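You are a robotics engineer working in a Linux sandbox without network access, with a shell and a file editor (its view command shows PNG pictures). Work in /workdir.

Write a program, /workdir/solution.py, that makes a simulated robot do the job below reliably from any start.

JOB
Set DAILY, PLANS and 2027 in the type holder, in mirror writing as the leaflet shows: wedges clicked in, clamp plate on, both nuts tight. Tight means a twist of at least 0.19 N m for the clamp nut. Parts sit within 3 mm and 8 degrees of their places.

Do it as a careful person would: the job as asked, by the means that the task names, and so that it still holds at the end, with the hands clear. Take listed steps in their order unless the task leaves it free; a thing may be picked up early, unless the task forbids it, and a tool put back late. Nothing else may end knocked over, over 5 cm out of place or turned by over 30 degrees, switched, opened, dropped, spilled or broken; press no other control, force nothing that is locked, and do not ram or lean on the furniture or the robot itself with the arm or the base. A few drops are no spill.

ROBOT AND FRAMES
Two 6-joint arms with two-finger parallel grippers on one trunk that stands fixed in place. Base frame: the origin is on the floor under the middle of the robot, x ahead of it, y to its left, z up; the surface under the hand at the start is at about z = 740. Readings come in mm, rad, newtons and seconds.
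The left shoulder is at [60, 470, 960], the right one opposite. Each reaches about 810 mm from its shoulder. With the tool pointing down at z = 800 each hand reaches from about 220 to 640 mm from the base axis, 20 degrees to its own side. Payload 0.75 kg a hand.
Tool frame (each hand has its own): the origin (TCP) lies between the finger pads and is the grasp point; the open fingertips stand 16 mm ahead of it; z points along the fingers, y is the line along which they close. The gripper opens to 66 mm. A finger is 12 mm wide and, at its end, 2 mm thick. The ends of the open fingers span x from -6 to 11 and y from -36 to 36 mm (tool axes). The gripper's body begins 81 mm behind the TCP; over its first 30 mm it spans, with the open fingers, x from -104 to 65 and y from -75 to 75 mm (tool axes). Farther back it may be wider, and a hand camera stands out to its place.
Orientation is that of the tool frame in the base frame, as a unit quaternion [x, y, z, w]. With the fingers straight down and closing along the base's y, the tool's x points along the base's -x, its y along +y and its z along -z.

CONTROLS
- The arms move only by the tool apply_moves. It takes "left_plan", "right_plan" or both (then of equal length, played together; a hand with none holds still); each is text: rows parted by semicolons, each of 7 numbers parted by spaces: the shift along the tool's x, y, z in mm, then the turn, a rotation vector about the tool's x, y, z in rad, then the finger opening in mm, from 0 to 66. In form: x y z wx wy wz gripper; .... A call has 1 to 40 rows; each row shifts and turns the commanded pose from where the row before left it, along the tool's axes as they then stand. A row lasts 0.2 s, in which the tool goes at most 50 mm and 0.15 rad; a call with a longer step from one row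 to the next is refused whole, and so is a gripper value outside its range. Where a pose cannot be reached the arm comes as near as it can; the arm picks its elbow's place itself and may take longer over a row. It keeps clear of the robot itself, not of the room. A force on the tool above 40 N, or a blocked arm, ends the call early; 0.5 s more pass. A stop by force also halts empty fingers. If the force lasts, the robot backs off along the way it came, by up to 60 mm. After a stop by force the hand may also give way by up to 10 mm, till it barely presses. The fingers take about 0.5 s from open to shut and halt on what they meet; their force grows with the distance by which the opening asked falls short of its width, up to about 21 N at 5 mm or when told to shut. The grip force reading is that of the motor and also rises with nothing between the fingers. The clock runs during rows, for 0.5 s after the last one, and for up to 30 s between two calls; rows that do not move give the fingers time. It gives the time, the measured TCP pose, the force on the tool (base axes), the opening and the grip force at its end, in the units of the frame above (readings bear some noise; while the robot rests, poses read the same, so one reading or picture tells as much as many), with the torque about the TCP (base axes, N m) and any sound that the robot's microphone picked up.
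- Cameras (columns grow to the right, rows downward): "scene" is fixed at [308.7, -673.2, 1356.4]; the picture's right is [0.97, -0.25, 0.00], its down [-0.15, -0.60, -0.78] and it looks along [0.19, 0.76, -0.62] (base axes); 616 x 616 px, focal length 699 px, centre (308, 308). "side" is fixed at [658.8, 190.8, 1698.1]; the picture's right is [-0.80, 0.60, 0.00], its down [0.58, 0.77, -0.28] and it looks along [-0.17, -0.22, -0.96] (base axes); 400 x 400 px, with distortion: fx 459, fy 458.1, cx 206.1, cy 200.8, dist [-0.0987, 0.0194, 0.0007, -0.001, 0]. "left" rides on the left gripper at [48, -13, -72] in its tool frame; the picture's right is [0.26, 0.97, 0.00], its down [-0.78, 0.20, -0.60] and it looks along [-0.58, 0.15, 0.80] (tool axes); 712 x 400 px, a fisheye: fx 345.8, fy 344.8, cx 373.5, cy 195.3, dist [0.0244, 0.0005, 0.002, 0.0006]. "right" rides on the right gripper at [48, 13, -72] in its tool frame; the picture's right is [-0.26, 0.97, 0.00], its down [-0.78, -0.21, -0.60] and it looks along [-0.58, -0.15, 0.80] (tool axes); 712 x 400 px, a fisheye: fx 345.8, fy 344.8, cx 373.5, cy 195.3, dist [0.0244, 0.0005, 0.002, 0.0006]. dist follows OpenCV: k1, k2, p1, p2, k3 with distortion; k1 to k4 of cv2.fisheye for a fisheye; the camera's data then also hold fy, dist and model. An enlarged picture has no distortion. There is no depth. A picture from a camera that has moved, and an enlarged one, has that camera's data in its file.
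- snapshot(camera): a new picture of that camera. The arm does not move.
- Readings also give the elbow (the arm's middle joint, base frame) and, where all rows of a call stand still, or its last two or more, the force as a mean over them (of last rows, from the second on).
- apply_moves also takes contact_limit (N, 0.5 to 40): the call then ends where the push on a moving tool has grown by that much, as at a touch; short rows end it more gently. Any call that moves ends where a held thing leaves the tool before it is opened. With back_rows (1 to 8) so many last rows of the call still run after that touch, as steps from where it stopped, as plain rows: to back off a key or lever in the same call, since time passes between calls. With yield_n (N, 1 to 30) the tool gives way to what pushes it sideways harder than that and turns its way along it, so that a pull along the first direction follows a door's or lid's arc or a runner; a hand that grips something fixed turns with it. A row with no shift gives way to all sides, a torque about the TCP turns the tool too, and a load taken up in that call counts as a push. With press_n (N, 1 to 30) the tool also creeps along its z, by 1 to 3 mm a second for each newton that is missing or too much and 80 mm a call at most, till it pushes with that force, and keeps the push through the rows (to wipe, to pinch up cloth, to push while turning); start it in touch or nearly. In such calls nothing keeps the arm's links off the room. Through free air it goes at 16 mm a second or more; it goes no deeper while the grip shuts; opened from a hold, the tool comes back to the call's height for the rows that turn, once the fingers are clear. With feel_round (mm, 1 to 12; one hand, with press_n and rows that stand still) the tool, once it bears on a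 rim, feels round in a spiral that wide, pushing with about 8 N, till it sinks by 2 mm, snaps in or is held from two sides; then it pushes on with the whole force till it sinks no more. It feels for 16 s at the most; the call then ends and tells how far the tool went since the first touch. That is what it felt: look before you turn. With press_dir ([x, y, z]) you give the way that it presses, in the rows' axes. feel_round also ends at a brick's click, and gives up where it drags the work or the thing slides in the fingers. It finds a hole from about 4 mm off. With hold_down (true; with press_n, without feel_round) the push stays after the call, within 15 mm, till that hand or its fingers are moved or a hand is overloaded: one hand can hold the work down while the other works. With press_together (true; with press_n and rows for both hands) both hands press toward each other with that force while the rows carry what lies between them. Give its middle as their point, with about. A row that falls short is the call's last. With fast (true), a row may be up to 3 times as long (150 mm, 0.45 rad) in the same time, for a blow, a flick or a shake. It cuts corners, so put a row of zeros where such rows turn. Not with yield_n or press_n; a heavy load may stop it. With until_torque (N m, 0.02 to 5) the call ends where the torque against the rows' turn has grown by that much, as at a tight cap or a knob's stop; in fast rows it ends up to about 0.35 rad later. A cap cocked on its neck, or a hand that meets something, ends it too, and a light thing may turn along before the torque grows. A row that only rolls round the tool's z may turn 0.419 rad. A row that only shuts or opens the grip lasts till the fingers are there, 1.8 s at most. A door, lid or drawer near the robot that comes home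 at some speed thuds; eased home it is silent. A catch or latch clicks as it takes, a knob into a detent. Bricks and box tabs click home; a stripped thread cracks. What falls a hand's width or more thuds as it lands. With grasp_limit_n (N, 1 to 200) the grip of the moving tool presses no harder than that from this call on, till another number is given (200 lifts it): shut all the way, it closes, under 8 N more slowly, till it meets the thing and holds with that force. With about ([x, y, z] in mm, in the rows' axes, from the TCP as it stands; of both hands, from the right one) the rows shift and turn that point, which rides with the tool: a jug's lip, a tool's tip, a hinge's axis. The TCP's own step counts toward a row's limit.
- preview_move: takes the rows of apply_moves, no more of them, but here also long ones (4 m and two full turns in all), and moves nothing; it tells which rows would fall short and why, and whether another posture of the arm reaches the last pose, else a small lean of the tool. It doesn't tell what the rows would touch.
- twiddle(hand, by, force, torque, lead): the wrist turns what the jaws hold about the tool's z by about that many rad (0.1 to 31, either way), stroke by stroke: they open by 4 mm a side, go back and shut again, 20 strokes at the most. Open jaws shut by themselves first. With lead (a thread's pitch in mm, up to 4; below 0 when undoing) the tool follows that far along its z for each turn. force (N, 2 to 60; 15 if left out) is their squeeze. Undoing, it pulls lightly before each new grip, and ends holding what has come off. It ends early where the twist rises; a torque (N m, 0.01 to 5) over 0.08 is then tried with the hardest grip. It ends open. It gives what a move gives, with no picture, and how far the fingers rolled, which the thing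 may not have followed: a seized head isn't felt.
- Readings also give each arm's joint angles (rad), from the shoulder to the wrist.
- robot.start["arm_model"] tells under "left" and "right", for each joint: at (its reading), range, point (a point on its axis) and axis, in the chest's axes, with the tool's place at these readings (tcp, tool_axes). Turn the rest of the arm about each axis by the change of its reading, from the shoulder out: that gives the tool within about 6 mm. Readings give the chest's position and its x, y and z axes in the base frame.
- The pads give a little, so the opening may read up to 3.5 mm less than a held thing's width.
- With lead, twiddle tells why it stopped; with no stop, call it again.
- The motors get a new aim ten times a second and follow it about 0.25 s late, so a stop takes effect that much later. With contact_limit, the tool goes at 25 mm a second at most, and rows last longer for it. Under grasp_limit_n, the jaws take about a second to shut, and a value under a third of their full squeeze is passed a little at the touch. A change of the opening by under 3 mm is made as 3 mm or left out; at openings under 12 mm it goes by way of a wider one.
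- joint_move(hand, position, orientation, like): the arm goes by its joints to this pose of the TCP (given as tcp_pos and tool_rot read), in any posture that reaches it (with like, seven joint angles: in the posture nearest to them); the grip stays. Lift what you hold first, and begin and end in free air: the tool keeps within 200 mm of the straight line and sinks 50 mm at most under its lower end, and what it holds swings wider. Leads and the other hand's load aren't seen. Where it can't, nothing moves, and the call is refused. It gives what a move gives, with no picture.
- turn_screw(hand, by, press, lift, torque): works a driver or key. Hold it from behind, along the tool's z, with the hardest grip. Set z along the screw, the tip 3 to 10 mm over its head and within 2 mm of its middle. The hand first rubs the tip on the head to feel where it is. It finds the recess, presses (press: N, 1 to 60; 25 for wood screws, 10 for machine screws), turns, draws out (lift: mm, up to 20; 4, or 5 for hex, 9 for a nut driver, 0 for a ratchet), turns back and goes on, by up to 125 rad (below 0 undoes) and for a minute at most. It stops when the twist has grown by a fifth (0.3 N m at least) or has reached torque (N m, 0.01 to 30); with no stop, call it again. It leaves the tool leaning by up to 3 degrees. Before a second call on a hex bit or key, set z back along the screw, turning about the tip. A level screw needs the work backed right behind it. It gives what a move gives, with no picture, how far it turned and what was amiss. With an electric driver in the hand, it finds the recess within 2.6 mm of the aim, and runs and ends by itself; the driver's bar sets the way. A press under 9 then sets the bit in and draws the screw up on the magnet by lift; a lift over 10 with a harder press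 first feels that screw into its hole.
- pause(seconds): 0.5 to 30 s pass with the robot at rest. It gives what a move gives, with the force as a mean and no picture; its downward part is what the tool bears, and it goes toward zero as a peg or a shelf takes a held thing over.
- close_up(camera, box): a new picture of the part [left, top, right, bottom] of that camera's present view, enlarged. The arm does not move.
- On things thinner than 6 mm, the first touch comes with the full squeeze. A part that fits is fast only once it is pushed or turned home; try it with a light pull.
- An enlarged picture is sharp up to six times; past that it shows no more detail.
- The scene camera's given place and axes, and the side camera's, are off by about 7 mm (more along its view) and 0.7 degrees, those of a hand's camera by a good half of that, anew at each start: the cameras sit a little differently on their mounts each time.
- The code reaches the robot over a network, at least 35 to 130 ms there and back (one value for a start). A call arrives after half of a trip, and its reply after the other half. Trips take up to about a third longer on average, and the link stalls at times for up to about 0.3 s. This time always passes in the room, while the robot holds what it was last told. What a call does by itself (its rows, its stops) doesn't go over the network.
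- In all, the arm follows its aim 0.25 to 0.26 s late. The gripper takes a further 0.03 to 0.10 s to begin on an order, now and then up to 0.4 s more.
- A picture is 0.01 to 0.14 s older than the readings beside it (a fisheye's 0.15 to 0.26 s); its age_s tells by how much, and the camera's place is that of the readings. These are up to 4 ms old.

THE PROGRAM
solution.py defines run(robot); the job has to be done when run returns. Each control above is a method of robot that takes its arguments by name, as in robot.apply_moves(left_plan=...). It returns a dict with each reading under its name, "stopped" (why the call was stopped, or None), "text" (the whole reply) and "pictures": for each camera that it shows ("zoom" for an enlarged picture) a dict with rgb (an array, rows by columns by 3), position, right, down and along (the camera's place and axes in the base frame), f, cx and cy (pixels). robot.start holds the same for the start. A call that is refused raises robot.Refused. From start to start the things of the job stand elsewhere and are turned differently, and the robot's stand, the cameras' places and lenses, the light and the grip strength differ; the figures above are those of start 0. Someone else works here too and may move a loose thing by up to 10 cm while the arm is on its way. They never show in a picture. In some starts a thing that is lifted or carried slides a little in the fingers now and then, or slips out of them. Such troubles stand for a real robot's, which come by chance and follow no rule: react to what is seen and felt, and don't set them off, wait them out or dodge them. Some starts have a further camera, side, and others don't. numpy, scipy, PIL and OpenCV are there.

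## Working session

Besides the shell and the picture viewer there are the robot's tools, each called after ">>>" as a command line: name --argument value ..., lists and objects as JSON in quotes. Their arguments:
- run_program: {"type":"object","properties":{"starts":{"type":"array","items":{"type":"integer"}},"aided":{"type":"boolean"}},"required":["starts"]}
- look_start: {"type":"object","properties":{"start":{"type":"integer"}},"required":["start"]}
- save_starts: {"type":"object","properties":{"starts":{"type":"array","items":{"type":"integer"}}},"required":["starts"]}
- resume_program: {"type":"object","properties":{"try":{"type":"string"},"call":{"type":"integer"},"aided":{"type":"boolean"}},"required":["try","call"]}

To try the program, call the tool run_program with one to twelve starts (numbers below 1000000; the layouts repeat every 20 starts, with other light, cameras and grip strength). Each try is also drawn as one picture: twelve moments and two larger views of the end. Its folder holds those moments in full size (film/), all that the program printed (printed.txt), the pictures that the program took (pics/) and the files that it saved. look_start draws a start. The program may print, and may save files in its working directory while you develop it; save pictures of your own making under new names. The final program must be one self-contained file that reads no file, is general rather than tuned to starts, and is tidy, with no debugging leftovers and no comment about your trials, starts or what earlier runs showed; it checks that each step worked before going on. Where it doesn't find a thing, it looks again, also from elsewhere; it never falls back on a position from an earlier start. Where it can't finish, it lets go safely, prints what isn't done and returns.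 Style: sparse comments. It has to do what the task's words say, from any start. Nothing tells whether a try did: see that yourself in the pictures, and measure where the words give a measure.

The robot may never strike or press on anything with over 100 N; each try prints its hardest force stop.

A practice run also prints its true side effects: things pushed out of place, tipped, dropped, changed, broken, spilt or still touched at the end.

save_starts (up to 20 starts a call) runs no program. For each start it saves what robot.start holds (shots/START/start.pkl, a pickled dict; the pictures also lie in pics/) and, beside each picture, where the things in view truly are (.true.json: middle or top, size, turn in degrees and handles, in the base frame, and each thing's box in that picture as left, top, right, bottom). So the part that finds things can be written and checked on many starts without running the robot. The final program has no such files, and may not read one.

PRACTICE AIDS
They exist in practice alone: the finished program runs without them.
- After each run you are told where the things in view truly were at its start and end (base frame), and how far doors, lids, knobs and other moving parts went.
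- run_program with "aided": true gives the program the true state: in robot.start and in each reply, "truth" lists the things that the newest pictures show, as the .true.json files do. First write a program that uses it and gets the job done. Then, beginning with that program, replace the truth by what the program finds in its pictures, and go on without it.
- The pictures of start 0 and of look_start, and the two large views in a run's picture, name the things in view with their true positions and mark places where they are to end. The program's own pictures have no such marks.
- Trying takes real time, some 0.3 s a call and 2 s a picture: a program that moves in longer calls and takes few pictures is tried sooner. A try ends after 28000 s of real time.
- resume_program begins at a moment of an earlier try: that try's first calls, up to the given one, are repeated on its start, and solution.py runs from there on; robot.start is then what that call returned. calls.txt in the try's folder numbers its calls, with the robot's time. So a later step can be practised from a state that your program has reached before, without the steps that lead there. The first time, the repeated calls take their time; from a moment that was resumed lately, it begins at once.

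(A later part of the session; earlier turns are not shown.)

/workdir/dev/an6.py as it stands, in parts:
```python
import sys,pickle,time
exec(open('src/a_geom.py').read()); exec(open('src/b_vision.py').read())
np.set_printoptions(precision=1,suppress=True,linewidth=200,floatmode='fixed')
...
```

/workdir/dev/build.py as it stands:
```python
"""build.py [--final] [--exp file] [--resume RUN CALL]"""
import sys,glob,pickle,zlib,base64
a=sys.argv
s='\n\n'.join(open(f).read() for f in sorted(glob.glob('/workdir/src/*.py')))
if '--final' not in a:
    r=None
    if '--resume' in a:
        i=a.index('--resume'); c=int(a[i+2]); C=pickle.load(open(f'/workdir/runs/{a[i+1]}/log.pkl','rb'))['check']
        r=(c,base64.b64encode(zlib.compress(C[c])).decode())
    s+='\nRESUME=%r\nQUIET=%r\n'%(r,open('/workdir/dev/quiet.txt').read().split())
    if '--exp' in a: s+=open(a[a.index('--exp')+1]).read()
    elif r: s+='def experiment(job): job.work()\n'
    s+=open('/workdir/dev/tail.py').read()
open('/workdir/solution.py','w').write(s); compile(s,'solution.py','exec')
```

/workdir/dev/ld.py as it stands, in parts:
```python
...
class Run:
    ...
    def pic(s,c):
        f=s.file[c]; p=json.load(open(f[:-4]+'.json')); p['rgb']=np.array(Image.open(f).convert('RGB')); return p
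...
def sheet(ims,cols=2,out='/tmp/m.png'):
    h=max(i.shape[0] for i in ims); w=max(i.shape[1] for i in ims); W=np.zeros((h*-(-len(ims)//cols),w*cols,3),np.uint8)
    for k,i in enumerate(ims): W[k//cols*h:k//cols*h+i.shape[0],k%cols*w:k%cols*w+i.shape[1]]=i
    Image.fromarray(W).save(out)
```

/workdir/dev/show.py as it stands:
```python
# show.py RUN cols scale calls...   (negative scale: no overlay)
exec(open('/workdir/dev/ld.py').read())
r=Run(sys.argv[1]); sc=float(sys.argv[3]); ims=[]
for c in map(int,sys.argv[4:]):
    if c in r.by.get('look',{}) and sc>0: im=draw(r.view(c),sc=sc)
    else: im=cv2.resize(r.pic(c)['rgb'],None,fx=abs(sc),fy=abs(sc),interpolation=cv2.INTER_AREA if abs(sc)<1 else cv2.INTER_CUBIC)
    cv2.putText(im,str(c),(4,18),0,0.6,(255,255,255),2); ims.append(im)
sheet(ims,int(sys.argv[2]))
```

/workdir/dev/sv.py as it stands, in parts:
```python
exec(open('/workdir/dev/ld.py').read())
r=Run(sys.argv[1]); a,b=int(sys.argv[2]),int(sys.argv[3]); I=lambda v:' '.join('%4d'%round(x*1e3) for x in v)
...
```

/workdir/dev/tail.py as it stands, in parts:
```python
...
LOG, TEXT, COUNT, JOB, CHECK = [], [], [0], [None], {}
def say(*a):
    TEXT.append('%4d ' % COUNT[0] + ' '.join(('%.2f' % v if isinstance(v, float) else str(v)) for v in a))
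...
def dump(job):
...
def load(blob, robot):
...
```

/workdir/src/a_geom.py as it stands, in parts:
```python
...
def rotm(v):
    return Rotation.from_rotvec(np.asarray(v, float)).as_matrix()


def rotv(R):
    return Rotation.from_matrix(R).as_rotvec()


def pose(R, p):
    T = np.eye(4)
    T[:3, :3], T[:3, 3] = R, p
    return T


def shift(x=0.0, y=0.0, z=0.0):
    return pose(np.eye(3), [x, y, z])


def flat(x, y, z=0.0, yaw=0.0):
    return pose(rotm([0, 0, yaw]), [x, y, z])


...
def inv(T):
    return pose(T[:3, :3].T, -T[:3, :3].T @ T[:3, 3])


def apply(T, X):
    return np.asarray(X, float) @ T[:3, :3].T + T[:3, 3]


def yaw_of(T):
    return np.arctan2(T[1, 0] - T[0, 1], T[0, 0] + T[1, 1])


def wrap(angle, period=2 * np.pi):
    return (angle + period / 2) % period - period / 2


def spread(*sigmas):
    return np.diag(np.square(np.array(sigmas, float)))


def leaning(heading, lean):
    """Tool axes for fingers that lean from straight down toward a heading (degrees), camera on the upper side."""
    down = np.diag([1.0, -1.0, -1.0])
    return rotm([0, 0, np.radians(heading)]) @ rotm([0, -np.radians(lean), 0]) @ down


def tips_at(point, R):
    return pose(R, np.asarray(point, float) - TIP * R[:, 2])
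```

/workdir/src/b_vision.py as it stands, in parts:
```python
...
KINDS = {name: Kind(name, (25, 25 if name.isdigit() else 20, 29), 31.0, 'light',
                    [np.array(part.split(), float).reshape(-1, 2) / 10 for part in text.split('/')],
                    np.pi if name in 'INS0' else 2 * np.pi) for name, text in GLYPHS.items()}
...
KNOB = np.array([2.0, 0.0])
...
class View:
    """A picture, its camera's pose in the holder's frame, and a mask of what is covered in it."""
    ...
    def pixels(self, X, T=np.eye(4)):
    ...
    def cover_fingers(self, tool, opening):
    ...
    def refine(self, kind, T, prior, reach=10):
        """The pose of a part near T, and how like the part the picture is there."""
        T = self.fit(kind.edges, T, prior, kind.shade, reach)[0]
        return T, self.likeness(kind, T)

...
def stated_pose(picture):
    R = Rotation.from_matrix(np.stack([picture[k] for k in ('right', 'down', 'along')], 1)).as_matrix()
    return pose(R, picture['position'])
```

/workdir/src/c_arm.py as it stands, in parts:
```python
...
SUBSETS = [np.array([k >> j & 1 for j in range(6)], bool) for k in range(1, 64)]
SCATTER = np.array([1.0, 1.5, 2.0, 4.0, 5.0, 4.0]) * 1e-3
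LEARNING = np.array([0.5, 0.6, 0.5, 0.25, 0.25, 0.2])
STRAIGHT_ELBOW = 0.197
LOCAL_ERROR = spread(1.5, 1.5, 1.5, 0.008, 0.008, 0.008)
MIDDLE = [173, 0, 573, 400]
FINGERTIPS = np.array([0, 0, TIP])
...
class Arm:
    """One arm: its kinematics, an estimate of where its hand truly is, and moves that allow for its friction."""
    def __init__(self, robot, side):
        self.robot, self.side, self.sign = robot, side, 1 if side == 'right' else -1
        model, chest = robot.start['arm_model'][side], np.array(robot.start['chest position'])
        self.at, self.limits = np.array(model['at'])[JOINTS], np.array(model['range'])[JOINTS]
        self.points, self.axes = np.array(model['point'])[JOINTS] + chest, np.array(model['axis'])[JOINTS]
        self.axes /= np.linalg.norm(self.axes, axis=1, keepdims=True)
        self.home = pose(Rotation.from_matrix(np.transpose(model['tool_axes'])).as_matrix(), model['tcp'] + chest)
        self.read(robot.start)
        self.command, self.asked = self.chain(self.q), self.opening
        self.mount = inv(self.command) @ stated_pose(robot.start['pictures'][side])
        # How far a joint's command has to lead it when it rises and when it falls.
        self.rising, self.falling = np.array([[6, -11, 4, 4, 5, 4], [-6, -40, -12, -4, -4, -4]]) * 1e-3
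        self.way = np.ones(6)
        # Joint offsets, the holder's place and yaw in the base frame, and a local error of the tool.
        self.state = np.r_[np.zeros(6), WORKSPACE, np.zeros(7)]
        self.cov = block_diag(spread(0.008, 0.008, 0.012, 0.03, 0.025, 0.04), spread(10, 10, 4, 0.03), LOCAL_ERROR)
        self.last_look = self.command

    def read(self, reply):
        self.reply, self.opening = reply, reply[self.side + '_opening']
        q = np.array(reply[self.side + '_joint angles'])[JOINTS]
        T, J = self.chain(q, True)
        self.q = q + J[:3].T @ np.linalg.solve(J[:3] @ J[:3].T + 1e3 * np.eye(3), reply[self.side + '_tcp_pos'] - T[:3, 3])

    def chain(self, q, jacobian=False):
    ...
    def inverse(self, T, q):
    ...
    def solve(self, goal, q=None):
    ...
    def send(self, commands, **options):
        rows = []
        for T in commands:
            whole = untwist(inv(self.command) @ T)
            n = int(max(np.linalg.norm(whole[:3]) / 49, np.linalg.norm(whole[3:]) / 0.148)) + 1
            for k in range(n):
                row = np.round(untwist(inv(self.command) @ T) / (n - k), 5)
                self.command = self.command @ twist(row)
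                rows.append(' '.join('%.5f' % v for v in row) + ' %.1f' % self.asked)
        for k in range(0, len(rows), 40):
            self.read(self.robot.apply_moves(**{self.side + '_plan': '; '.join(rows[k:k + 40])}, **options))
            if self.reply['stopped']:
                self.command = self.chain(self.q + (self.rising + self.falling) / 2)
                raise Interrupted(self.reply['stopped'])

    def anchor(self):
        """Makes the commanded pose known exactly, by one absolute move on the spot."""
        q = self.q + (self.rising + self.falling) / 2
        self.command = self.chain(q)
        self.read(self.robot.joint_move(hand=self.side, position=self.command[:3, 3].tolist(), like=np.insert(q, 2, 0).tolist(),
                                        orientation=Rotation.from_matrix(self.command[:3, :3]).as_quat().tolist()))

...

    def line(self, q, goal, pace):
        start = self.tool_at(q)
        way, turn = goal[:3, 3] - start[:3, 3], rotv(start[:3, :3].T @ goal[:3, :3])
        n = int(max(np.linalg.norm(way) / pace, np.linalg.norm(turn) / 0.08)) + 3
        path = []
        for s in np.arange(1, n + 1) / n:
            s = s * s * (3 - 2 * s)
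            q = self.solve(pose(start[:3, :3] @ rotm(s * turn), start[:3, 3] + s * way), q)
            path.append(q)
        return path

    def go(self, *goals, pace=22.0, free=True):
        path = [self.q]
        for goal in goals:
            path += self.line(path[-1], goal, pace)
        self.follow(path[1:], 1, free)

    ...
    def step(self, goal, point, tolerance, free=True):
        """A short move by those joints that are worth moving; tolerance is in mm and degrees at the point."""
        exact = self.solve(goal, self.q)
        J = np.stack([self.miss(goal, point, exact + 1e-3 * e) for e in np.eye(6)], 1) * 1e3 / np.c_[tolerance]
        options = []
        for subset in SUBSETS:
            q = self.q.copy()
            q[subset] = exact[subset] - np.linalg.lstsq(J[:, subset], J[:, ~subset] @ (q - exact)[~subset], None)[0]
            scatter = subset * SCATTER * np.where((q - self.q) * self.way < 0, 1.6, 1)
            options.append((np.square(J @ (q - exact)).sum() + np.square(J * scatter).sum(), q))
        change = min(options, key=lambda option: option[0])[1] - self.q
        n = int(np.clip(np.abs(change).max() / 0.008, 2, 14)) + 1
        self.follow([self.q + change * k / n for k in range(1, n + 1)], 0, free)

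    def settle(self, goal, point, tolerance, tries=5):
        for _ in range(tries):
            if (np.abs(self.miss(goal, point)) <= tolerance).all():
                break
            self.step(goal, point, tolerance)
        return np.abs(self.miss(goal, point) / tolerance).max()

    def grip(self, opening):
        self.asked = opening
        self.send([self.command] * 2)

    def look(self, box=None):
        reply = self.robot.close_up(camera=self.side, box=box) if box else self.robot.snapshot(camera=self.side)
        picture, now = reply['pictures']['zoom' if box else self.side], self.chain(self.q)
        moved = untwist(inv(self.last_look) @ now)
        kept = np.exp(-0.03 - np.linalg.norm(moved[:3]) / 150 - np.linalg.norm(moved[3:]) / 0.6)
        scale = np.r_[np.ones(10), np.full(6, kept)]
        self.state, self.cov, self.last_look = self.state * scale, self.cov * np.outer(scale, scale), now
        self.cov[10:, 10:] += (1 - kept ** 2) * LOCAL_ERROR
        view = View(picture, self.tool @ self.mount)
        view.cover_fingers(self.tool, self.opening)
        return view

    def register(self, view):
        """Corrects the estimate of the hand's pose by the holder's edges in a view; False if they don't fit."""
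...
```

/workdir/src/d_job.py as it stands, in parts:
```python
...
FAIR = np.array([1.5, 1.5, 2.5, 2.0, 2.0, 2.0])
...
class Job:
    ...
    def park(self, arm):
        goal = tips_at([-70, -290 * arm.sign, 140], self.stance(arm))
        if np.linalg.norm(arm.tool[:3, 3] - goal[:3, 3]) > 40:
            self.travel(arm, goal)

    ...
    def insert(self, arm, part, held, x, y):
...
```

View /workdir/runs/012_start0/film.png

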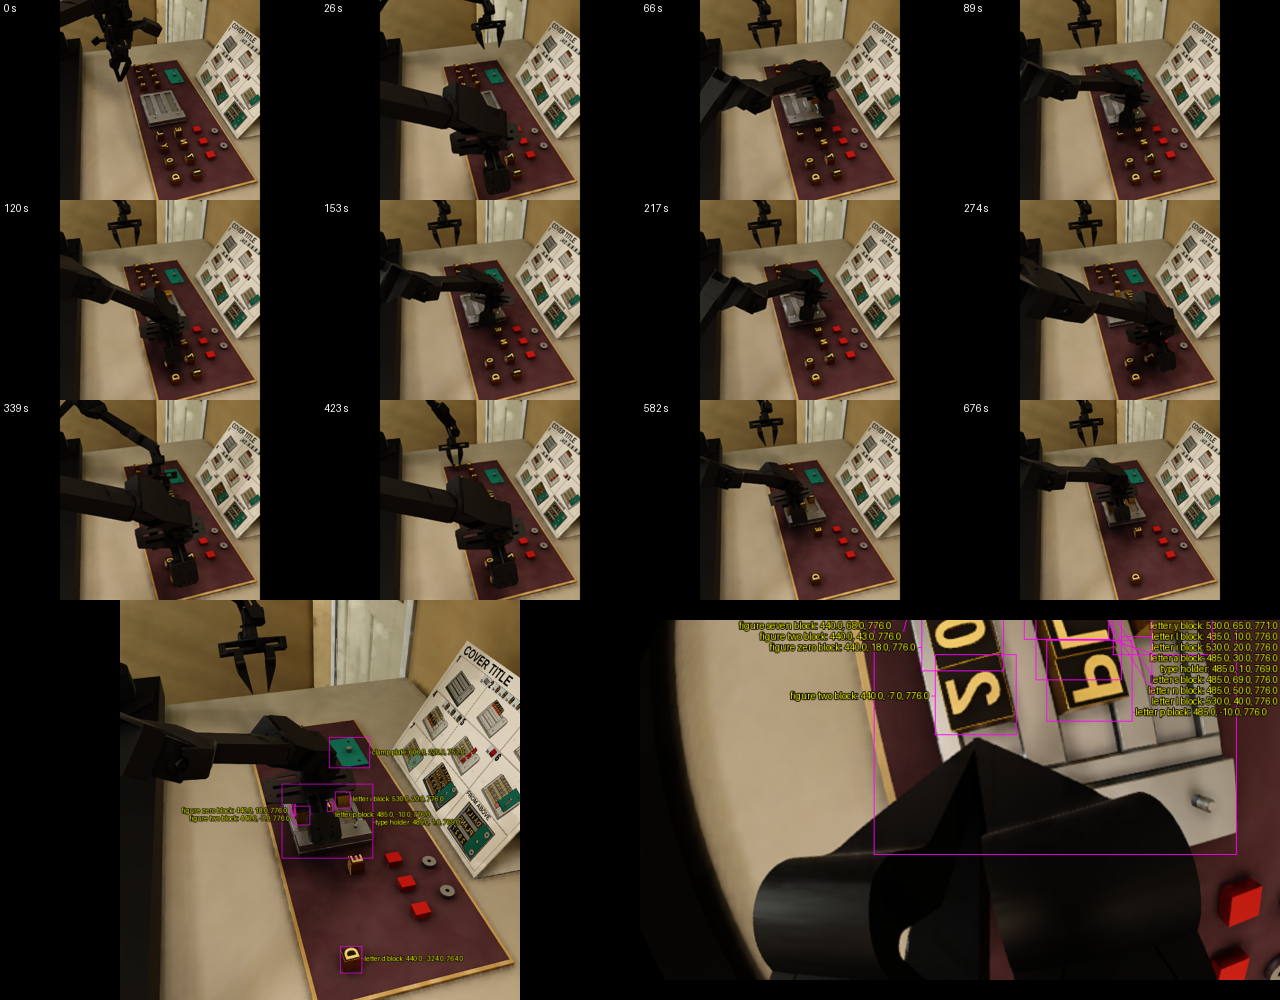

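```bash
cd /workdir; awk '/== close_row/{p=1} /== pick/{p=0} p' runs/012_start0/log.txt | awk '$1>100' | grep -v 'look\|==' | cut -c1-130; python3 dev/show.py 012 2 1 50 57 92 46
```

```text
 115    mv r 15 tip [ 42.6 -38.9  53.8] err [-0.2 -0.5  1.8] dq [ 0 -6  6 -2 -2  6] 
 116   reg r True 427 0.76 d [ 0.1 -0.3  0.1] [-0.0 -0.0  0.0]
 117    mv r 3 tip [ 42.9 -39.6  40.6] err [ 0.1 -1.2 -2.4] dq [ 0  3  2 -9 -2  9] 
 118    mv r 5 tip [ 41.8 -38.9  22.8] err [-1.0 -1.4 -2.1] dq [  1   3  -1 -11   7  12] 
 119    mv r 13 tip [45.2  2.9 18.4] err [ 2.4 -8.8 -5.6] dq [-11  -2  18  -3  -2   7] 
 120    mv r 6 tip [49.8  3.5 16.3] err [  7.0 -14.6  -7.6] dq [-21   3  11 -12   9   3] C
 121    mv r 10 tip [38.4 14.0 62.8] err [-4.4  5.3  0.8] dq [ 10   4 -10   0   7   2] 
 122   reg r True 219 0.65 d [ 0.5 -0.2 -0.5] [-0.1 -0.1  0.0]
 122   fit Y [45.1 75.2 13.3] [-0.1  0.0 -0.3] moved [0.1 4.8 1.3] 0.31
 122   fit L [45.8 54.6 12.9] [-0.1  0.1 -0.2] moved [0.8 4.2 0.9] 0.26
 122   fit I [44.6 33.7 13.4] [-0.0 -0.1  0.0] moved [-0.4  3.3  1.4] 0.83
 123    mv r 20 tip [ -67.8 -287.1  150.0] err [ 2.2  2.9 10.0] dq [  6 -25   0   3  -7  -7] 
 208    mv l 20 tip [-68.5 289.9 145.2] err [ 1.5 -0.1  5.2] dq [ -1 -13  -1   2  -1  -4] 
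 209    mv r 18 tip [  1.1 -47.3  51.8] err [ 1.1  0.0 -0.3] dq [ 0  1 -1 -1 -4 -2] 
 210   reg r True 348 0.86 d [-0.2 -0.5 -0.1] [0.0 0.1 0.1]
 211    mv r 3 tip [  0.5 -48.2  42.2] err [ 0.5 -0.9 -1.0] dq [-3  2  1  5 -1 -7] 
 212    mv r 5 tip [ -0.3 -47.0  25.2] err [-0.3 -0.6  0.1] dq [ 1  0 -3 -8  6  5] 
 213    mv r 10 tip [  4.6 -18.0  19.5] err [ 4.6 -9.1 -4.7] dq [-15   5   1  -9  10   5] 
 214    mv r 5 tip [ 3.8 -8.6 21.1] err [ 3.8 -6.2 -3.1] dq [-10   4   1  -7   4  10] C
 215    mv r 9 tip [  3.4 -15.7  60.8] err [ 3.4 -3.8 -1.4] dq [-7  2 -2 -6  1 10] 
 216   reg r True 239 0.68 d [-0.3  0.2 -0.4] [-0.0  0.0  0.0]
 216   fit S [ 0.0 70.4 12.0] [0.0 0.0 0.0] moved [0.0 0.0 0.0] 0.00
 216   fit N [-0.4 47.8 11.8] [ 0.1 -0.1  0.1] moved [-0.4 -2.6 -0.2] 0.00
 216   fit A [-0.3 27.7 13.3] [ 0.1 -0.1  2.2] moved [-0.3 -2.7  1.3] 0.98
 216   fit L [-0.3  7.9 13.7] [ 0.1 -0.0  0.7] moved [-0.3 -2.5  1.7] 0.97
 217    mv r 19 tip [ -66.6 -290.1  148.5] err [ 3.4 -0.1  8.5] dq [ -3 -22   1   6  -7   0] 
 241    mv l 20 tip [-71.0 291.1 145.9] err [-1.0  1.1  5.9] dq [ -5 -17   3   2   9  -6] 
 242    mv r 19 tip [ -2.5 -39.8  54.2] err [-2.5  4.8  2.0] dq [ 9 -2 -2  2 -4  0] 
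 243   reg r True 310 0.84 d [ 0.0 -0.1  0.1] [0.0 0.0 0.0]
 244    mv r 4 tip [ -0.9 -43.4  43.9] err [-0.6  1.5  0.3] dq [ 3  0 -1  0 -3 -1] 
 245    mv r 5 tip [  1.1 -43.1  26.8] err [1.0 0.6 1.6] dq [-1 -2 -1  3 -2 -3] 
 246    mv r 5 tip [ -0.1 -29.8  21.8] err [-0.1 -0.9 -2.4] dq [-1  7 -7 -3  7  6] 
 247    mv r 3 tip [  3.4 -27.5  21.2] err [ 3.4 -5.1 -2.9] dq [ -8   6  -6 -12   7   9] C
 248    mv r 9 tip [ -1.5 -33.0  56.1] err [-1.5 -1.1 -6.1] dq [0 9 1 0 0 0] 
 249   reg r True 284 0.77 d [-0.1 -0.2 -0.0] [-0.0  0.0  0.0]
 249   fit S [ 0.0 70.4 12.0] [0.0 0.0 0.0] moved [0.0 0.0 0.0] 0.00
 249   fit N [ 0.0 50.4 12.0] [0.0 0.0 0.0] moved [0.0 0.0 0.0] 0.00
 249   fit A [-0.2 27.9 11.6] [ 0.1 -0.0  0.1] moved [-0.2 -2.5 -0.4] 0.00
 249   fit L [-0.3  7.8 13.6] [ 0.1 -0.0  0.9] moved [-0.3 -2.6  1.6] 0.98
 249   fit P [ -0.1 -11.7  13.8] [ 0.1 -0.0  1.1] moved [-0.1 -2.1  1.8] 0.98
 320    mv r 11 tip [-42.4 -42.1  54.3] err [2.6 1.1 2.1] dq [-1  1 -8 -3 -1  0] 
 321   reg r True 272 0.84 d [-0.3  0.0 -0.3] [ 0.0  0.1 -0.1]
 322    mv r 3 tip [-44.1 -42.7  46.5] err [1.3 0.8 2.9] dq [ 0 -5  1  3 -5 -1] 
 323    mv r 3 tip [-44.9 -43.3  44.9] err [-0.0  0.0  1.7] dq [ 0 -6  6  3 -5 -5] 
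 324    mv r 6 tip [-43.6 -42.7  23.8] err [ 1.4 -0.5 -1.4] dq [ 0  3 -3 -7 -3  8] 
 325    mv r 10 tip [-43.3  -9.9  20.0] err [ 1.7 -6.0 -4.2] dq [-8  3  4 -8  6  5] 
 326    mv r 4 tip [-41.7  -2.4  21.6] err [ 3.3 -5.0 -2.5] dq [-9  1  5 -3 -1  2] C
 327    mv r 9 tip [-45.3  -7.2  63.2] err [-0.3 -0.3  1.1] dq [ 0 -3  2  0  1 -2] 
 328   reg r True 158 0.76 d [ 0.5  0.1 -0.4] [-0.0  0.0  0.0]
 328   fit 7 [-45.0  67.9  12.0] [0.0 0.0 0.0] moved [0.0 0.0 0.0] 0.00
 328   fit 2 [-44.8  41.1  12.4] [0.1 0.1 0.5] moved [ 0.2 -1.8  0.4] 0.97
 328   fit 0 [-44.4  16.6  13.1] [0.0 0.1 0.4] moved [ 0.6 -1.3  1.1] 0.98
 329    mv r 19 tip [ -70.3 -288.2  146.3] err [-0.3  1.8  6.3] dq [  7 -20   4  -3  -6   3] 
 354    mv l 20 tip [-66.9 289.7 147.8] err [ 3.1 -0.3  7.8] dq [ -2 -14  -9   0   5   5] 
 355    mv r 18 tip [-46.6 -42.5  51.7] err [-1.6  2.6 -0.5] dq [ 5  3 -2  5 -3 -6] 
 356   reg r True 265 0.85 d [-0.3 -0.3 -0.0] [ 0.0  0.0 -0.1]
 357    mv r 3 tip [-44.0 -47.1  42.4] err [ 1.0 -1.9 -0.8] dq [ -5   1   1   4   2 -10] 
 358    mv r 3 tip [-45.0 -45.6  43.4] err [-0.2 -0.4  0.0] dq [-1 -1  1  0  2  3] 
 359    mv r 6 tip [-43.0 -43.8  29.0] err [1.9 0.4 3.9] dq [ 1 -7 -1 -9 -3 11] 
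 360    mv r 3 tip [-43.7 -43.8  25.1] err [0.8 0.2 0.4] dq [ 0 -1  0  0 -3  1] 
 361    mv r 6 tip [-46.1 -29.4  21.5] err [-1.1 -0.5 -2.7] dq [ 2  4  0 -4  1  6] 
 362    mv r 3 tip [-42.3 -26.5  21.1] err [ 2.8 -4.1 -3.1] dq [-7  4  1 -6  0 -1] C
 363    mv r 9 tip [-45.2 -31.8  59.2] err [-0.2  0.1 -2.9] dq [ 0  9 -8 -2  7  4] 
 364   reg r True 277 0.90 d [-0.1  0.1 -0.4] [-0.0  0.0 -0.0]
 364   fit 7 [-45.0  67.9  12.0] [0.0 0.0 0.0] moved [0.0 0.0 0.0] 0.00
 364   fit 2 [-45.0  42.9  12.0] [0.0 0.0 0.0] moved [0.0 0.0 0.0] 0.00
 364   fit 0 [-44.5  16.9  12.2] [0.0 0.1 0.1] moved [ 0.5 -1.0  0.2] 0.97
 364   fit 2 [-44.7  -8.1  13.0] [0.1 0.1 0.7] moved [ 0.3 -1.0  1.0] 0.97
```

View /tmp/m.png

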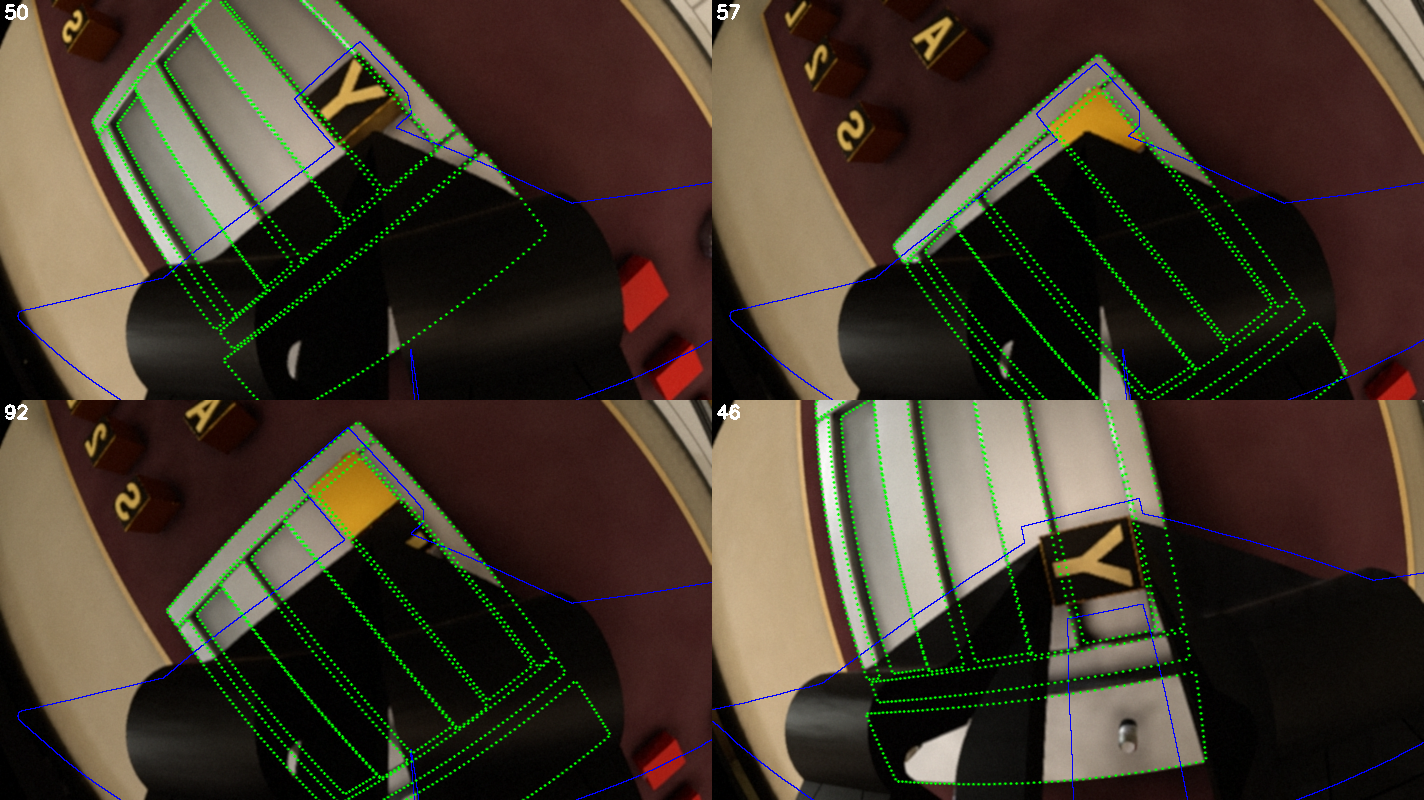

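```bash
cd /workdir; cat > dev/lead.py <<'E'
exec(open('/workdir/dev/ld.py').read())
np.set_printoptions(precision=1)
class R: start=pickle.load(open('shots/0/start.pkl','rb'))
def geo(a,q):
    T,J=a.chain(q,True); return J[2]   # dz/dq: lever of a weight at the tcp
for name in sys.argv[1:]:
  r=Run(name)
  for side in('right','left'):
    a=Arm(R,side); rows=[]
    for c,e in r.by['follow'].items():
        d=e[3]
        if e[2]!=side or not d['free']: continue
        P=np.vstack([d['q0'],d['path']]); dist=np.zeros(6)
        for j in range(6):
            s=np.diff(P[:,j])*d['way'][j]; k=np.flatnonzero(s<-2e-5); dist[j]=s[k[-1]+1 if len(k) else 0:].sum()
        rows.append((d['q'],(d['qc']-d['q'])*1e3,d['way'],dist,d['asked']==0 and d['opening']>5,geo(a,d['q']),len(P)))
    q,L,w,dist,h,g,n=map(np.array,zip(*rows))
    for j in range(6):
        k=dist[:,j]>0.012; lev=g[:,j]/500 if j else g[:,1]/500
        X=np.c_[np.ones(len(q)),lev,h*lev,w[:,j],w[:,j]*np.abs(lev),w[:,j]*np.minimum(dist[:,j]/n,.02)/.02]
        if j==1: X=np.c_[X,g[:,2]/500]
        p=np.linalg.solve(X[k].T@X[k]+0.02*np.eye(X.shape[1]),X[k].T@L[k,j]); res=L[k,j]-X[k]@p
        print(name,side[0],j,k.sum(),p,'res %.1f'%res.std(),'lev %.2f..%.2f'%(lev.min(),lev.max()),'raw +%.1f(%.1f) -%.1f(%.1f)'%(L[k&(w[:,j]>0),j].mean(),L[k&(w[:,j]>0),j].std(),L[k&(w[:,j]<0),j].mean(),L[k&(w[:,j]<0),j].std()))
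E
python3 dev/lead.py 012; python3 - <<'E'
exec(open('/workdir/dev/ld.py').read())
r=Run('011'); p=r.pic(92); rep=r.by['call'][91][4]
T=pose(Rotation.from_quat(rep['right_tool_rot']).as_matrix(),rep['right_tcp_pos'])
v=View(p,stated_pose(p)); g=np.mgrid[60:-130:-0.25,-150:40:0.25]
out=[]
for y in (-21,):
    X=np.stack([g[0].T,np.full(g[0].T.shape,y),g[1].T],-1); u=v.pixels(X,T).astype(np.float32)
    im=cv2.remap((255*(p['rgb']/255)**0.5).astype(np.uint8),u[...,0],u[...,1],cv2.INTER_CUBIC)
    for x in range(-120,60,20): cv2.line(im,((60-x)*4,0),((60-x)*4,760),(0,255,0),1); cv2.putText(im,str(x),((60-x)*4,12),0,.4,(255,255,255))
    for z in range(-140,40,20): cv2.line(im,(0,(z+150)*4),(760,(z+150)*4),(0,255,0),1); cv2.putText(im,str(z),(0,(z+150)*4),0,.4,(255,255,255))
    out.append(im)
sheet(out,1); print(inv(T)@v.camera)
E
```

```text
012 r 0 46 [-19.1 -15.5   3.3   3.9   2.5  -2.2] res 3.8 lev -1.39..-0.74 raw +4.1(4.7) --9.3(4.1)
012 r 1 92 [14.6 27.4  1.0 -2.4 15.7 -0.0 10.3] res 3.7 lev -1.39..-0.74 raw +-7.7(4.5) --40.3(11.2)
012 r 2 43 [-16.5 -10.7  -8.4  12.1 -12.7   3.2] res 8.2 lev -0.81..-0.42 raw +-2.2(5.1) --14.0(12.4)
012 r 3 63 [  9.1 -20.6   7.3   5.8 -32.5  -0.2] res 4.7 lev 0.05..0.18 raw +8.8(5.3) -4.6(4.5)
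012 r 4 75 [  2.3  37.9   7.9   0.1 -12.9   2.6] res 4.7 lev -0.22..0.07 raw +-1.4(6.8) --0.9(4.9)
012 r 5 73 [-5.1  0.0  0.0  4.8  0.0 -0.5] res 6.3 lev -0.00..-0.00 raw +-0.5(6.2) --9.7(6.4)
012 l 0 29 [ 2.2  2.1  0.3  1.0  4.7 -2.2] res 2.0 lev -1.28..-0.75 raw +5.0(2.0) --2.7(2.7)
012 l 1 61 [ 0.3  0.8  3.1 -2.1 14.5 -1.9 27.1] res 3.4 lev -1.28..-0.75 raw +-5.1(4.0) --32.2(8.2)
012 l 2 25 [ 0.5 26.1 -2.7 11.0 -4.9  2.9] res 6.9 lev -0.73..-0.38 raw +-3.9(5.1) --25.2(10.7)
012 l 3 31 [ 3.4 -9.9 21.0  4.6 -7.2  3.0] res 3.5 lev 0.10..0.19 raw +6.9(4.0) --1.6(3.2)
012 l 4 45 [  0.2 -25.5  26.9  -3.1  34.1   7.5] res 4.0 lev -0.14..0.11 raw +2.9(5.7) --2.8(4.7)
012 l 5 43 [ 2.2 -0.0  0.0  5.1  0.0 -0.3] res 4.9 lev 0.00..0.00 raw +7.2(6.0) --2.8(4.6)
[[  -1.0    0.0    0.0  -61.1]
 [  -0.0   -0.6    0.8 -463.7]
 [   0.0    0.8    0.6 -504.2]
 [   0.0    0.0    0.0    1.0]]
```

View /tmp/m.png

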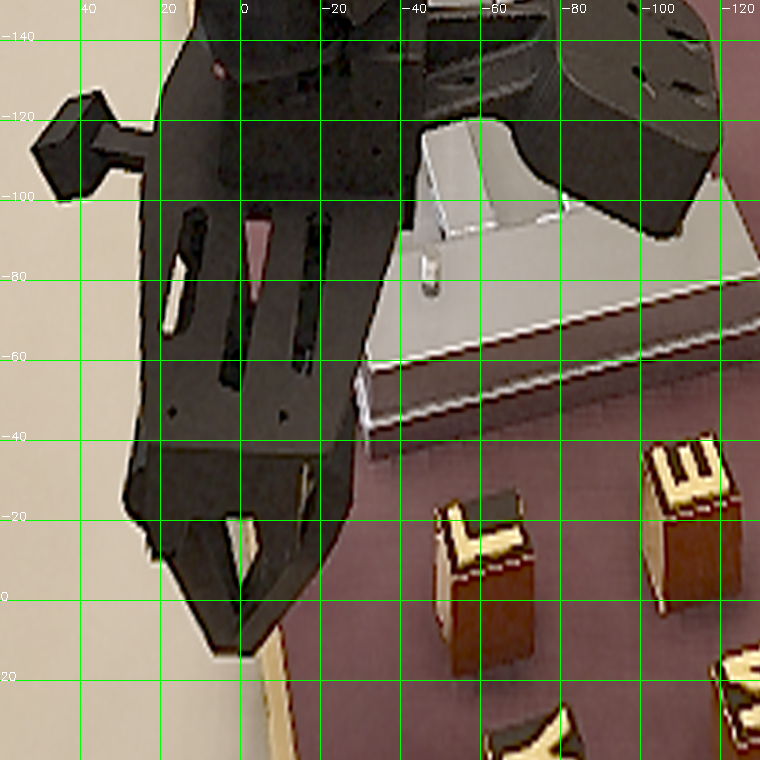

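```bash
cd /workdir; python3 - <<'E'
exec(open('/workdir/dev/ld.py').read())
r=Run('012')
for side in ('right','left'):
  out=[]
  for c,e in r.by['follow'].items():
    d=e[3]
    if e[2]!=side or not d['free']: continue
    P=np.vstack([d['q0'],d['path']]); j=2
    s=np.diff(P[:,j])*d['way'][j]; k=np.flatnonzero(s<-2e-5); dist=s[k[-1]+1 if len(k) else 0:].sum()
    if dist>0.004 and d['way'][j]<0: out.append('%d:%d/%d q%.2f %s%s L%d'%(c,dist*1e3,len(P)-1,d['q'][2],'h' if d['asked']==0 and d['opening']>5 else '','+' if d['way'][1]>0 else '-',(d['qc']-d['q'])[2]*1e3))
  print(side,'; '.join(out))
  E=[e[3] for c,e in r.by['follow'].items() if e[2]==side and e[3]['free']]
  for k in range(0,len(E),25): print(np.mean([(d['qc']-d['q'])*1e3 for d in E[k:k+25]],0))
E
```

```text
right 16:906/15 q1.15 + L-24; 18:131/6 q1.02 + L-17; 25:851/9 q0.91 + L-27; 40:6/3 q0.86 h+ L-19; 42:5/3 q0.86 h+ L-27; 48:26/6 q0.64 - L-40; 54:495/20 q0.75 + L-3; 56:5/10 q0.78 - L-9; 76:8/3 q0.87 h+ L-7; 83:18/6 q0.70 - L-3; 89:379/16 q0.85 + L-17; 91:8/10 q0.85 - L-2; 114:25/6 q0.66 - L-15; 119:273/13 q0.89 + L-31; 121:11/10 q0.87 - L-10; 165:16/6 q0.70 - L-3; 213:178/10 q1.00 + L-12; 215:12/9 q1.01 - L-10; 246:61/5 q1.10 + L-4; 248:11/9 q1.11 - L-9; 261:8/3 q0.95 h- L-9; 266:5/3 q0.95 h- L-10; 272:13/6 q0.91 - L12; 319:11/6 q1.28 - L-9; 325:159/10 q1.23 + L-12; 327:10/9 q1.24 - L-12; 361:61/6 q1.34 + L-11; 363:10/9 q1.33 - L-3
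[  2.0 -20.1 -11.7   2.9   0.1   0.0]
[ -1.8 -16.8  -7.2   3.9  -0.9  -3.4]
[ -0.6 -16.9 -12.6   5.4  -0.2  -6.3]
[ -2.6 -21.4  -6.8   6.9  -1.4  -7.5]
[ -4.0 -20.7  -4.2   9.8  -1.5 -11.4]
[ -6.0 -16.9  -2.4  11.7  -2.0 -14.5]
left 4:202/23 q1.13 + L-3; 13:829/9 q0.96 + L-40; 126:21/4 q1.74 + L-16; 127:24/6 q1.72 + L-20; 144:10/6 q1.27 - L-20; 186:13/6 q1.00 - L-29; 207:14/6 q0.84 - L-29; 240:15/6 q0.85 - L-32; 295:10/6 q1.30 - L-22; 353:12/6 q1.10 - L-29
[  0.8 -14.9 -11.3   3.5  -0.2  -2.0]
[  2.1 -16.9 -11.0   3.1  -1.0   0.1]
[  4.4 -15.9 -15.5   1.0   0.3   2.7]
[  1.6 -21.1 -17.8   1.7   1.9   1.8]
```

```bash
cd /workdir; python3 - <<'E'
s=open('src/c_arm.py').read()
s=s.replace("np.array([[6, -11, 4, 4, 5, 4], [-6, -40, -12, -4, -4, -4]]) * 1e-3","np.array([[6, -7, -2, 6, 2, 5], [-6, -38, -20, -2, -3, -5]]) * 1e-3")
s=s.replace("SCATTER = np.array([1.0, 1.5, 2.0, 4.0, 5.0, 4.0]) * 1e-3","SCATTER = np.array([1.5, 2.0, 4.0, 3.0, 3.0, 3.0]) * 1e-3")
s=s.replace("[0.5, 0.6, 0.5, 0.25, 0.25, 0.2]","[0.5, 0.6, 0.3, 0.25, 0.25, 0.2]")
a=s.index("    def anchor(self)"); b=s.index("    def line(self")
s=s[:a]+'''    def load(self, q):
        """Sag and friction of the two joints at the shoulder grow with the hand's distance from it."""
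        lever = np.linalg.norm((self.chain(q)[:3, 3] - self.points[0])[:2]) / 600
        return np.array([lever, lever, 1, 1, 1, 1])

    def at_ease(self):
        return self.q + (self.rising + self.falling) / 2 * self.load(self.q)

    def anchor(self):
        """Makes the commanded pose known exactly, by one absolute move on the spot."""
        q = self.at_ease()
        self.command = self.chain(q)
        orientation = Rotation.from_matrix(self.command[:3, :3]).as_quat()
        self.read(self.robot.joint_move(hand=self.side, position=self.command[:3, 3].tolist(),
                                        orientation=orientation.tolist(), like=np.insert(q, 2, 0).tolist()))

    def follow(self, path, still=0, free=True):
        """Plays joint angles as rows. In free air, what is left of the error corrects the joints' leads."""
        band = (self.rising - self.falling) / 4
        lead = (self.inverse(self.command, self.q) - self.q) / self.load(self.q)
        lead = np.clip(lead, self.falling + band, self.rising - band)
        commands, before, moved = [], self.q, np.zeros(6, bool)
        for q in path:
            moving = np.abs(q - before) > 2e-5
            self.way = np.where(moving, np.sign(q - before), self.way)
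            lead = np.where(moving, np.where(self.way > 0, self.rising, self.falling), lead)
            commands.append(self.chain(q + lead * self.load(q)))
            before, moved = q, moved | moving
        self.send(commands + commands[-1:] * still)
        if free:
            change = moved * np.clip(LEARNING * (path[-1] - self.q), -0.008, 0.008)
            self.rising = self.rising + change * (self.way > 0)
            self.falling = self.falling + change * (self.way < 0)
            crossed = np.maximum(self.falling + 0.003 - self.rising, 0)
            self.rising, self.falling = self.rising + crossed * (self.way < 0), self.falling - crossed * (self.way > 0)

'''+s[b:]
s=s.replace("self.command = self.chain(self.q + (self.rising + self.falling) / 2)","self.command = self.chain(self.at_ease())")
s=s.replace("n = int(np.clip(np.abs(change).max() / 0.008, 2, 14)) + 1","n = int(np.clip(np.abs(change).max() / 0.016, 2, 7)) + 1")
s=s.replace("""        self.cov[10:, 10:] += (1 - kept ** 2) * LOCAL_ERROR
""","""        self.cov[6:, 6:] += block_diag(spread(0.3, 0.3, 0, 0.002), (1 - kept ** 2) * LOCAL_ERROR)
""")
open('src/c_arm.py','w').write(s)
s=open('src/b_vision.py').read()
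s=s.replace("reshape(-1, 2) / 10 for part in","reshape(-1, 2) / 9.9 for part in")
open('src/b_vision.py','w').write(s)
E
cat > dev/e3.py <<'E'
def experiment(job):
    R = job.robot
    def lead(arm, tag): say(tag, 'lead', np.round((arm.inverse(arm.command, arm.q) - arm.q) * 1e3), 'tip', apply(arm.tool, FINGERTIPS), arm.reply[arm.side + '_contact_force'], arm.reply[arm.side + '_moment'])
    for a in (job.left, job.right): a.rising, a.falling = np.array([[6, -7, -2, 6, 2, 5], [-6, -38, -20, -2, -3, -5]]) * 1e-3
    job.park(job.right)
    arm = job.left; part = next(p for p in job.parts if p.kind.name == 'plate'); kind = part.kind
    Rg = leaning(22, 30)
    local = tips_at([KNOB[0] + 3.5 * np.cos(np.radians(22)), 3.5 * np.sin(np.radians(22)), 9], Rg)
    arm.asked = 36
    goal = shift(z=45) @ part.pose @ local
    def swing(goal):
        q1 = arm.solve(goal); n = int(np.abs(q1 - arm.q).max() / 0.2) + 4
        T0 = arm.tool; h0 = yaw_of(T0 @ pose(np.diag([1., -1, -1]), [0, 0, 0])); h1 = yaw_of(goal @ pose(np.diag([1., -1, -1]), [0, 0, 0]))
        turn = wrap(h1 - h0); est = -(q1[5] - arm.q[5]) + (q1[0] - arm.q[0]); turn += 2 * np.pi * np.round((est - turn) / (2 * np.pi))
        say('turn', np.degrees(turn))
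        path, q = [], arm.q; n = int(abs(turn) / 0.1) + 4
        rest = rotv((rotm([0, 0, turn]) @ T0[:3, :3]).T @ goal[:3, :3])
        for s in np.arange(1, n + 1) / n:
            s = s * s * (3 - 2 * s) * 0.5 + 0.5 * s
            q = arm.solve(pose(rotm([0, 0, s * turn]) @ T0[:3, :3] @ rotm(s * rest), T0[:3, 3] + s * (goal[:3, 3] - T0[:3, 3])), q); path.append(q)
        say('min elbow', float(np.array(path)[:, 2].min()), 'pitch', float(np.array(path)[:, 4].min()), float(np.array(path)[:, 4].max()))
        arm.follow(path, 1)
    swing(pose(goal[:3, :3], [-30, 230, 150])); arm.go(shift(z=60) @ goal, goal)
    view = arm.look(); T, alike = view.refine(kind, part.pose, spread(4, 4, 4, 0.01, 0.01, 0.03), 20)
    part.pose = flat(*T[:3, 3], yaw_of(T)); goal = part.pose @ local
    arm.settle(shift(z=18) @ goal, FINGERTIPS, FAIR); arm.step(shift(z=5) @ goal, FINGERTIPS, FAIR); arm.settle(goal, FINGERTIPS, FAIR * [.8, .8, .5, 1, 1, 1], 3)
    tool = arm.tool; arm.grip(0)
    held = inv(tool) @ part.pose
    held = shift(y=-apply(held, [*KNOB, 10])[1]) @ held
    arm.go(shift(z=90) @ arm.tool)
    goal = flat(0, -56.7, 62, -np.pi / 2) @ inv(held)
    arm.go(pose(arm.tool[:3, :3], [-60, 220, 110]))
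    swing(pose(goal[:3, :3], [-60, 220, 110]))
    arm.go(shift(z=15) @ goal, goal)
    def check(held):
        view = job.look(arm, held=(kind, held)); arm.register(view)
        bare = View(view.picture, view.camera); bare.cover_fingers(arm.tool, arm.opening)
        T, alike = bare.refine(kind, arm.tool @ held, spread(2, 2, 2, 0.03, 0.03, 0.04), 14)
        return inv(arm.tool) @ T
    held = check(held)
    tol = np.array([0.7, 0.7, 1.5, 1, 1, 0.5]); mid = lambda: apply(held, [14, 0, 0])
    arm.settle(flat(0, -56.7, 46, -np.pi / 2) @ inv(held), mid(), FAIR)
    held = check(held); R.close_up(camera='left', box=MIDDLE)
    arm.settle(flat(0, -56.7, 43, -np.pi / 2) @ inv(held), mid(), tol)
    arm.step(flat(0, -56.7, 37, -np.pi / 2) @ inv(held), mid(), tol, False)
    held = check(held)
    arm.step(flat(0, -56.7, 29, -np.pi / 2) @ inv(held), mid(), tol, False)
    held = check(held)
    CHECK[COUNT[0]] = dump(job)
    arm.grip(30); arm.go(shift(z=50) @ arm.tool); part.pose, part.fitted = flat(0, -56.7, 28, -np.pi / 2), True
    check(inv(arm.tool) @ part.pose)
    job.park(arm)
E
python3 dev/build.py --exp dev/e3.py --resume 012_start0 26
```

```text
(no output)
```

>>> resume_program --try "012_start0" --call 26

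```text
start 0: the program ran to its end; ended at 161 s after 47 calls; force stops 0; side effects: none; picture: runs/013_start0/film.png
truly, at the start (base frame, mm): type holder middle [485.0, 0.0, 769.0], turned -90.0 degrees; letter y block middle [440.0, -208.0, 764.0], turned -90.0 degrees; letter l block middle [440.0, 266.0, 764.0], turned -90.0 degrees; letter i block middle [505.0, -324.0, 764.0], turned -90.0 degrees; letter a block middle [505.0, 150.0, 764.0], turned -90.0 degrees; letter d block middle [440.0, -324.0, 764.0], turned -90.0 degrees; letter s block middle [440.0, 150.0, 764.0], turned -90.0 degrees; letter n block middle [505.0, -208.0, 764.0], turned -90.0 degrees; letter a block middle [505.0, 266.0, 764.0], turned -90.0 degrees; letter l block middle [440.0, -150.0, 764.0], turned -90.0 degrees; letter p block middle [440.0, 324.0, 764.0], turned -90.0 degrees; figure seven block middle [505.0, -266.0, 764.0], turned -90.0 degrees; figure two block middle [505.0, 208.0, 764.0], turned -90.0 degrees; figure zero block middle [440.0, -266.0, 764.0], turned -90.0 degrees; figure two block middle [440.0, 208.0, 764.0], turned -90.0 degrees; clamp plate middle [606.0, 220.0, 757.0], turned 0.0 degrees
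truly, at the end (base frame, mm): type holder middle [485.0, 0.0, 769.0], turned -90.0 degrees; letter y block middle [440.0, -208.0, 764.0], turned -90.0 degrees; letter l block middle [440.0, 266.0, 764.0], turned -90.0 degrees; letter i block middle [505.0, -324.0, 764.0], turned -90.0 degrees; letter a block middle [505.0, 150.0, 764.0], turned -90.0 degrees; letter d block middle [440.0, -324.0, 764.0], turned -90.0 degrees; letter s block middle [440.0, 150.0, 764.0], turned -90.0 degrees; letter n block middle [505.0, -208.0, 764.0], turned -90.0 degrees; letter a block middle [505.0, 266.0, 764.0], turned -90.0 degrees; letter l block middle [440.0, -150.0, 764.0], turned -90.0 degrees; letter p block middle [440.0, 324.0, 764.0], turned -90.0 degrees; figure seven block middle [505.0, -266.0, 764.0], turned -90.0 degrees; figure two block middle [505.0, 208.0, 764.0], turned -90.0 degrees; figure zero block middle [440.0, -266.0, 764.0], turned -90.0 degrees; figure two block middle [440.0, 208.0, 764.0], turned -90.0 degrees; clamp plate middle [606.0, 220.0, 757.0], turned 0.0 degrees
calls 73 real 154 cpu 3
```

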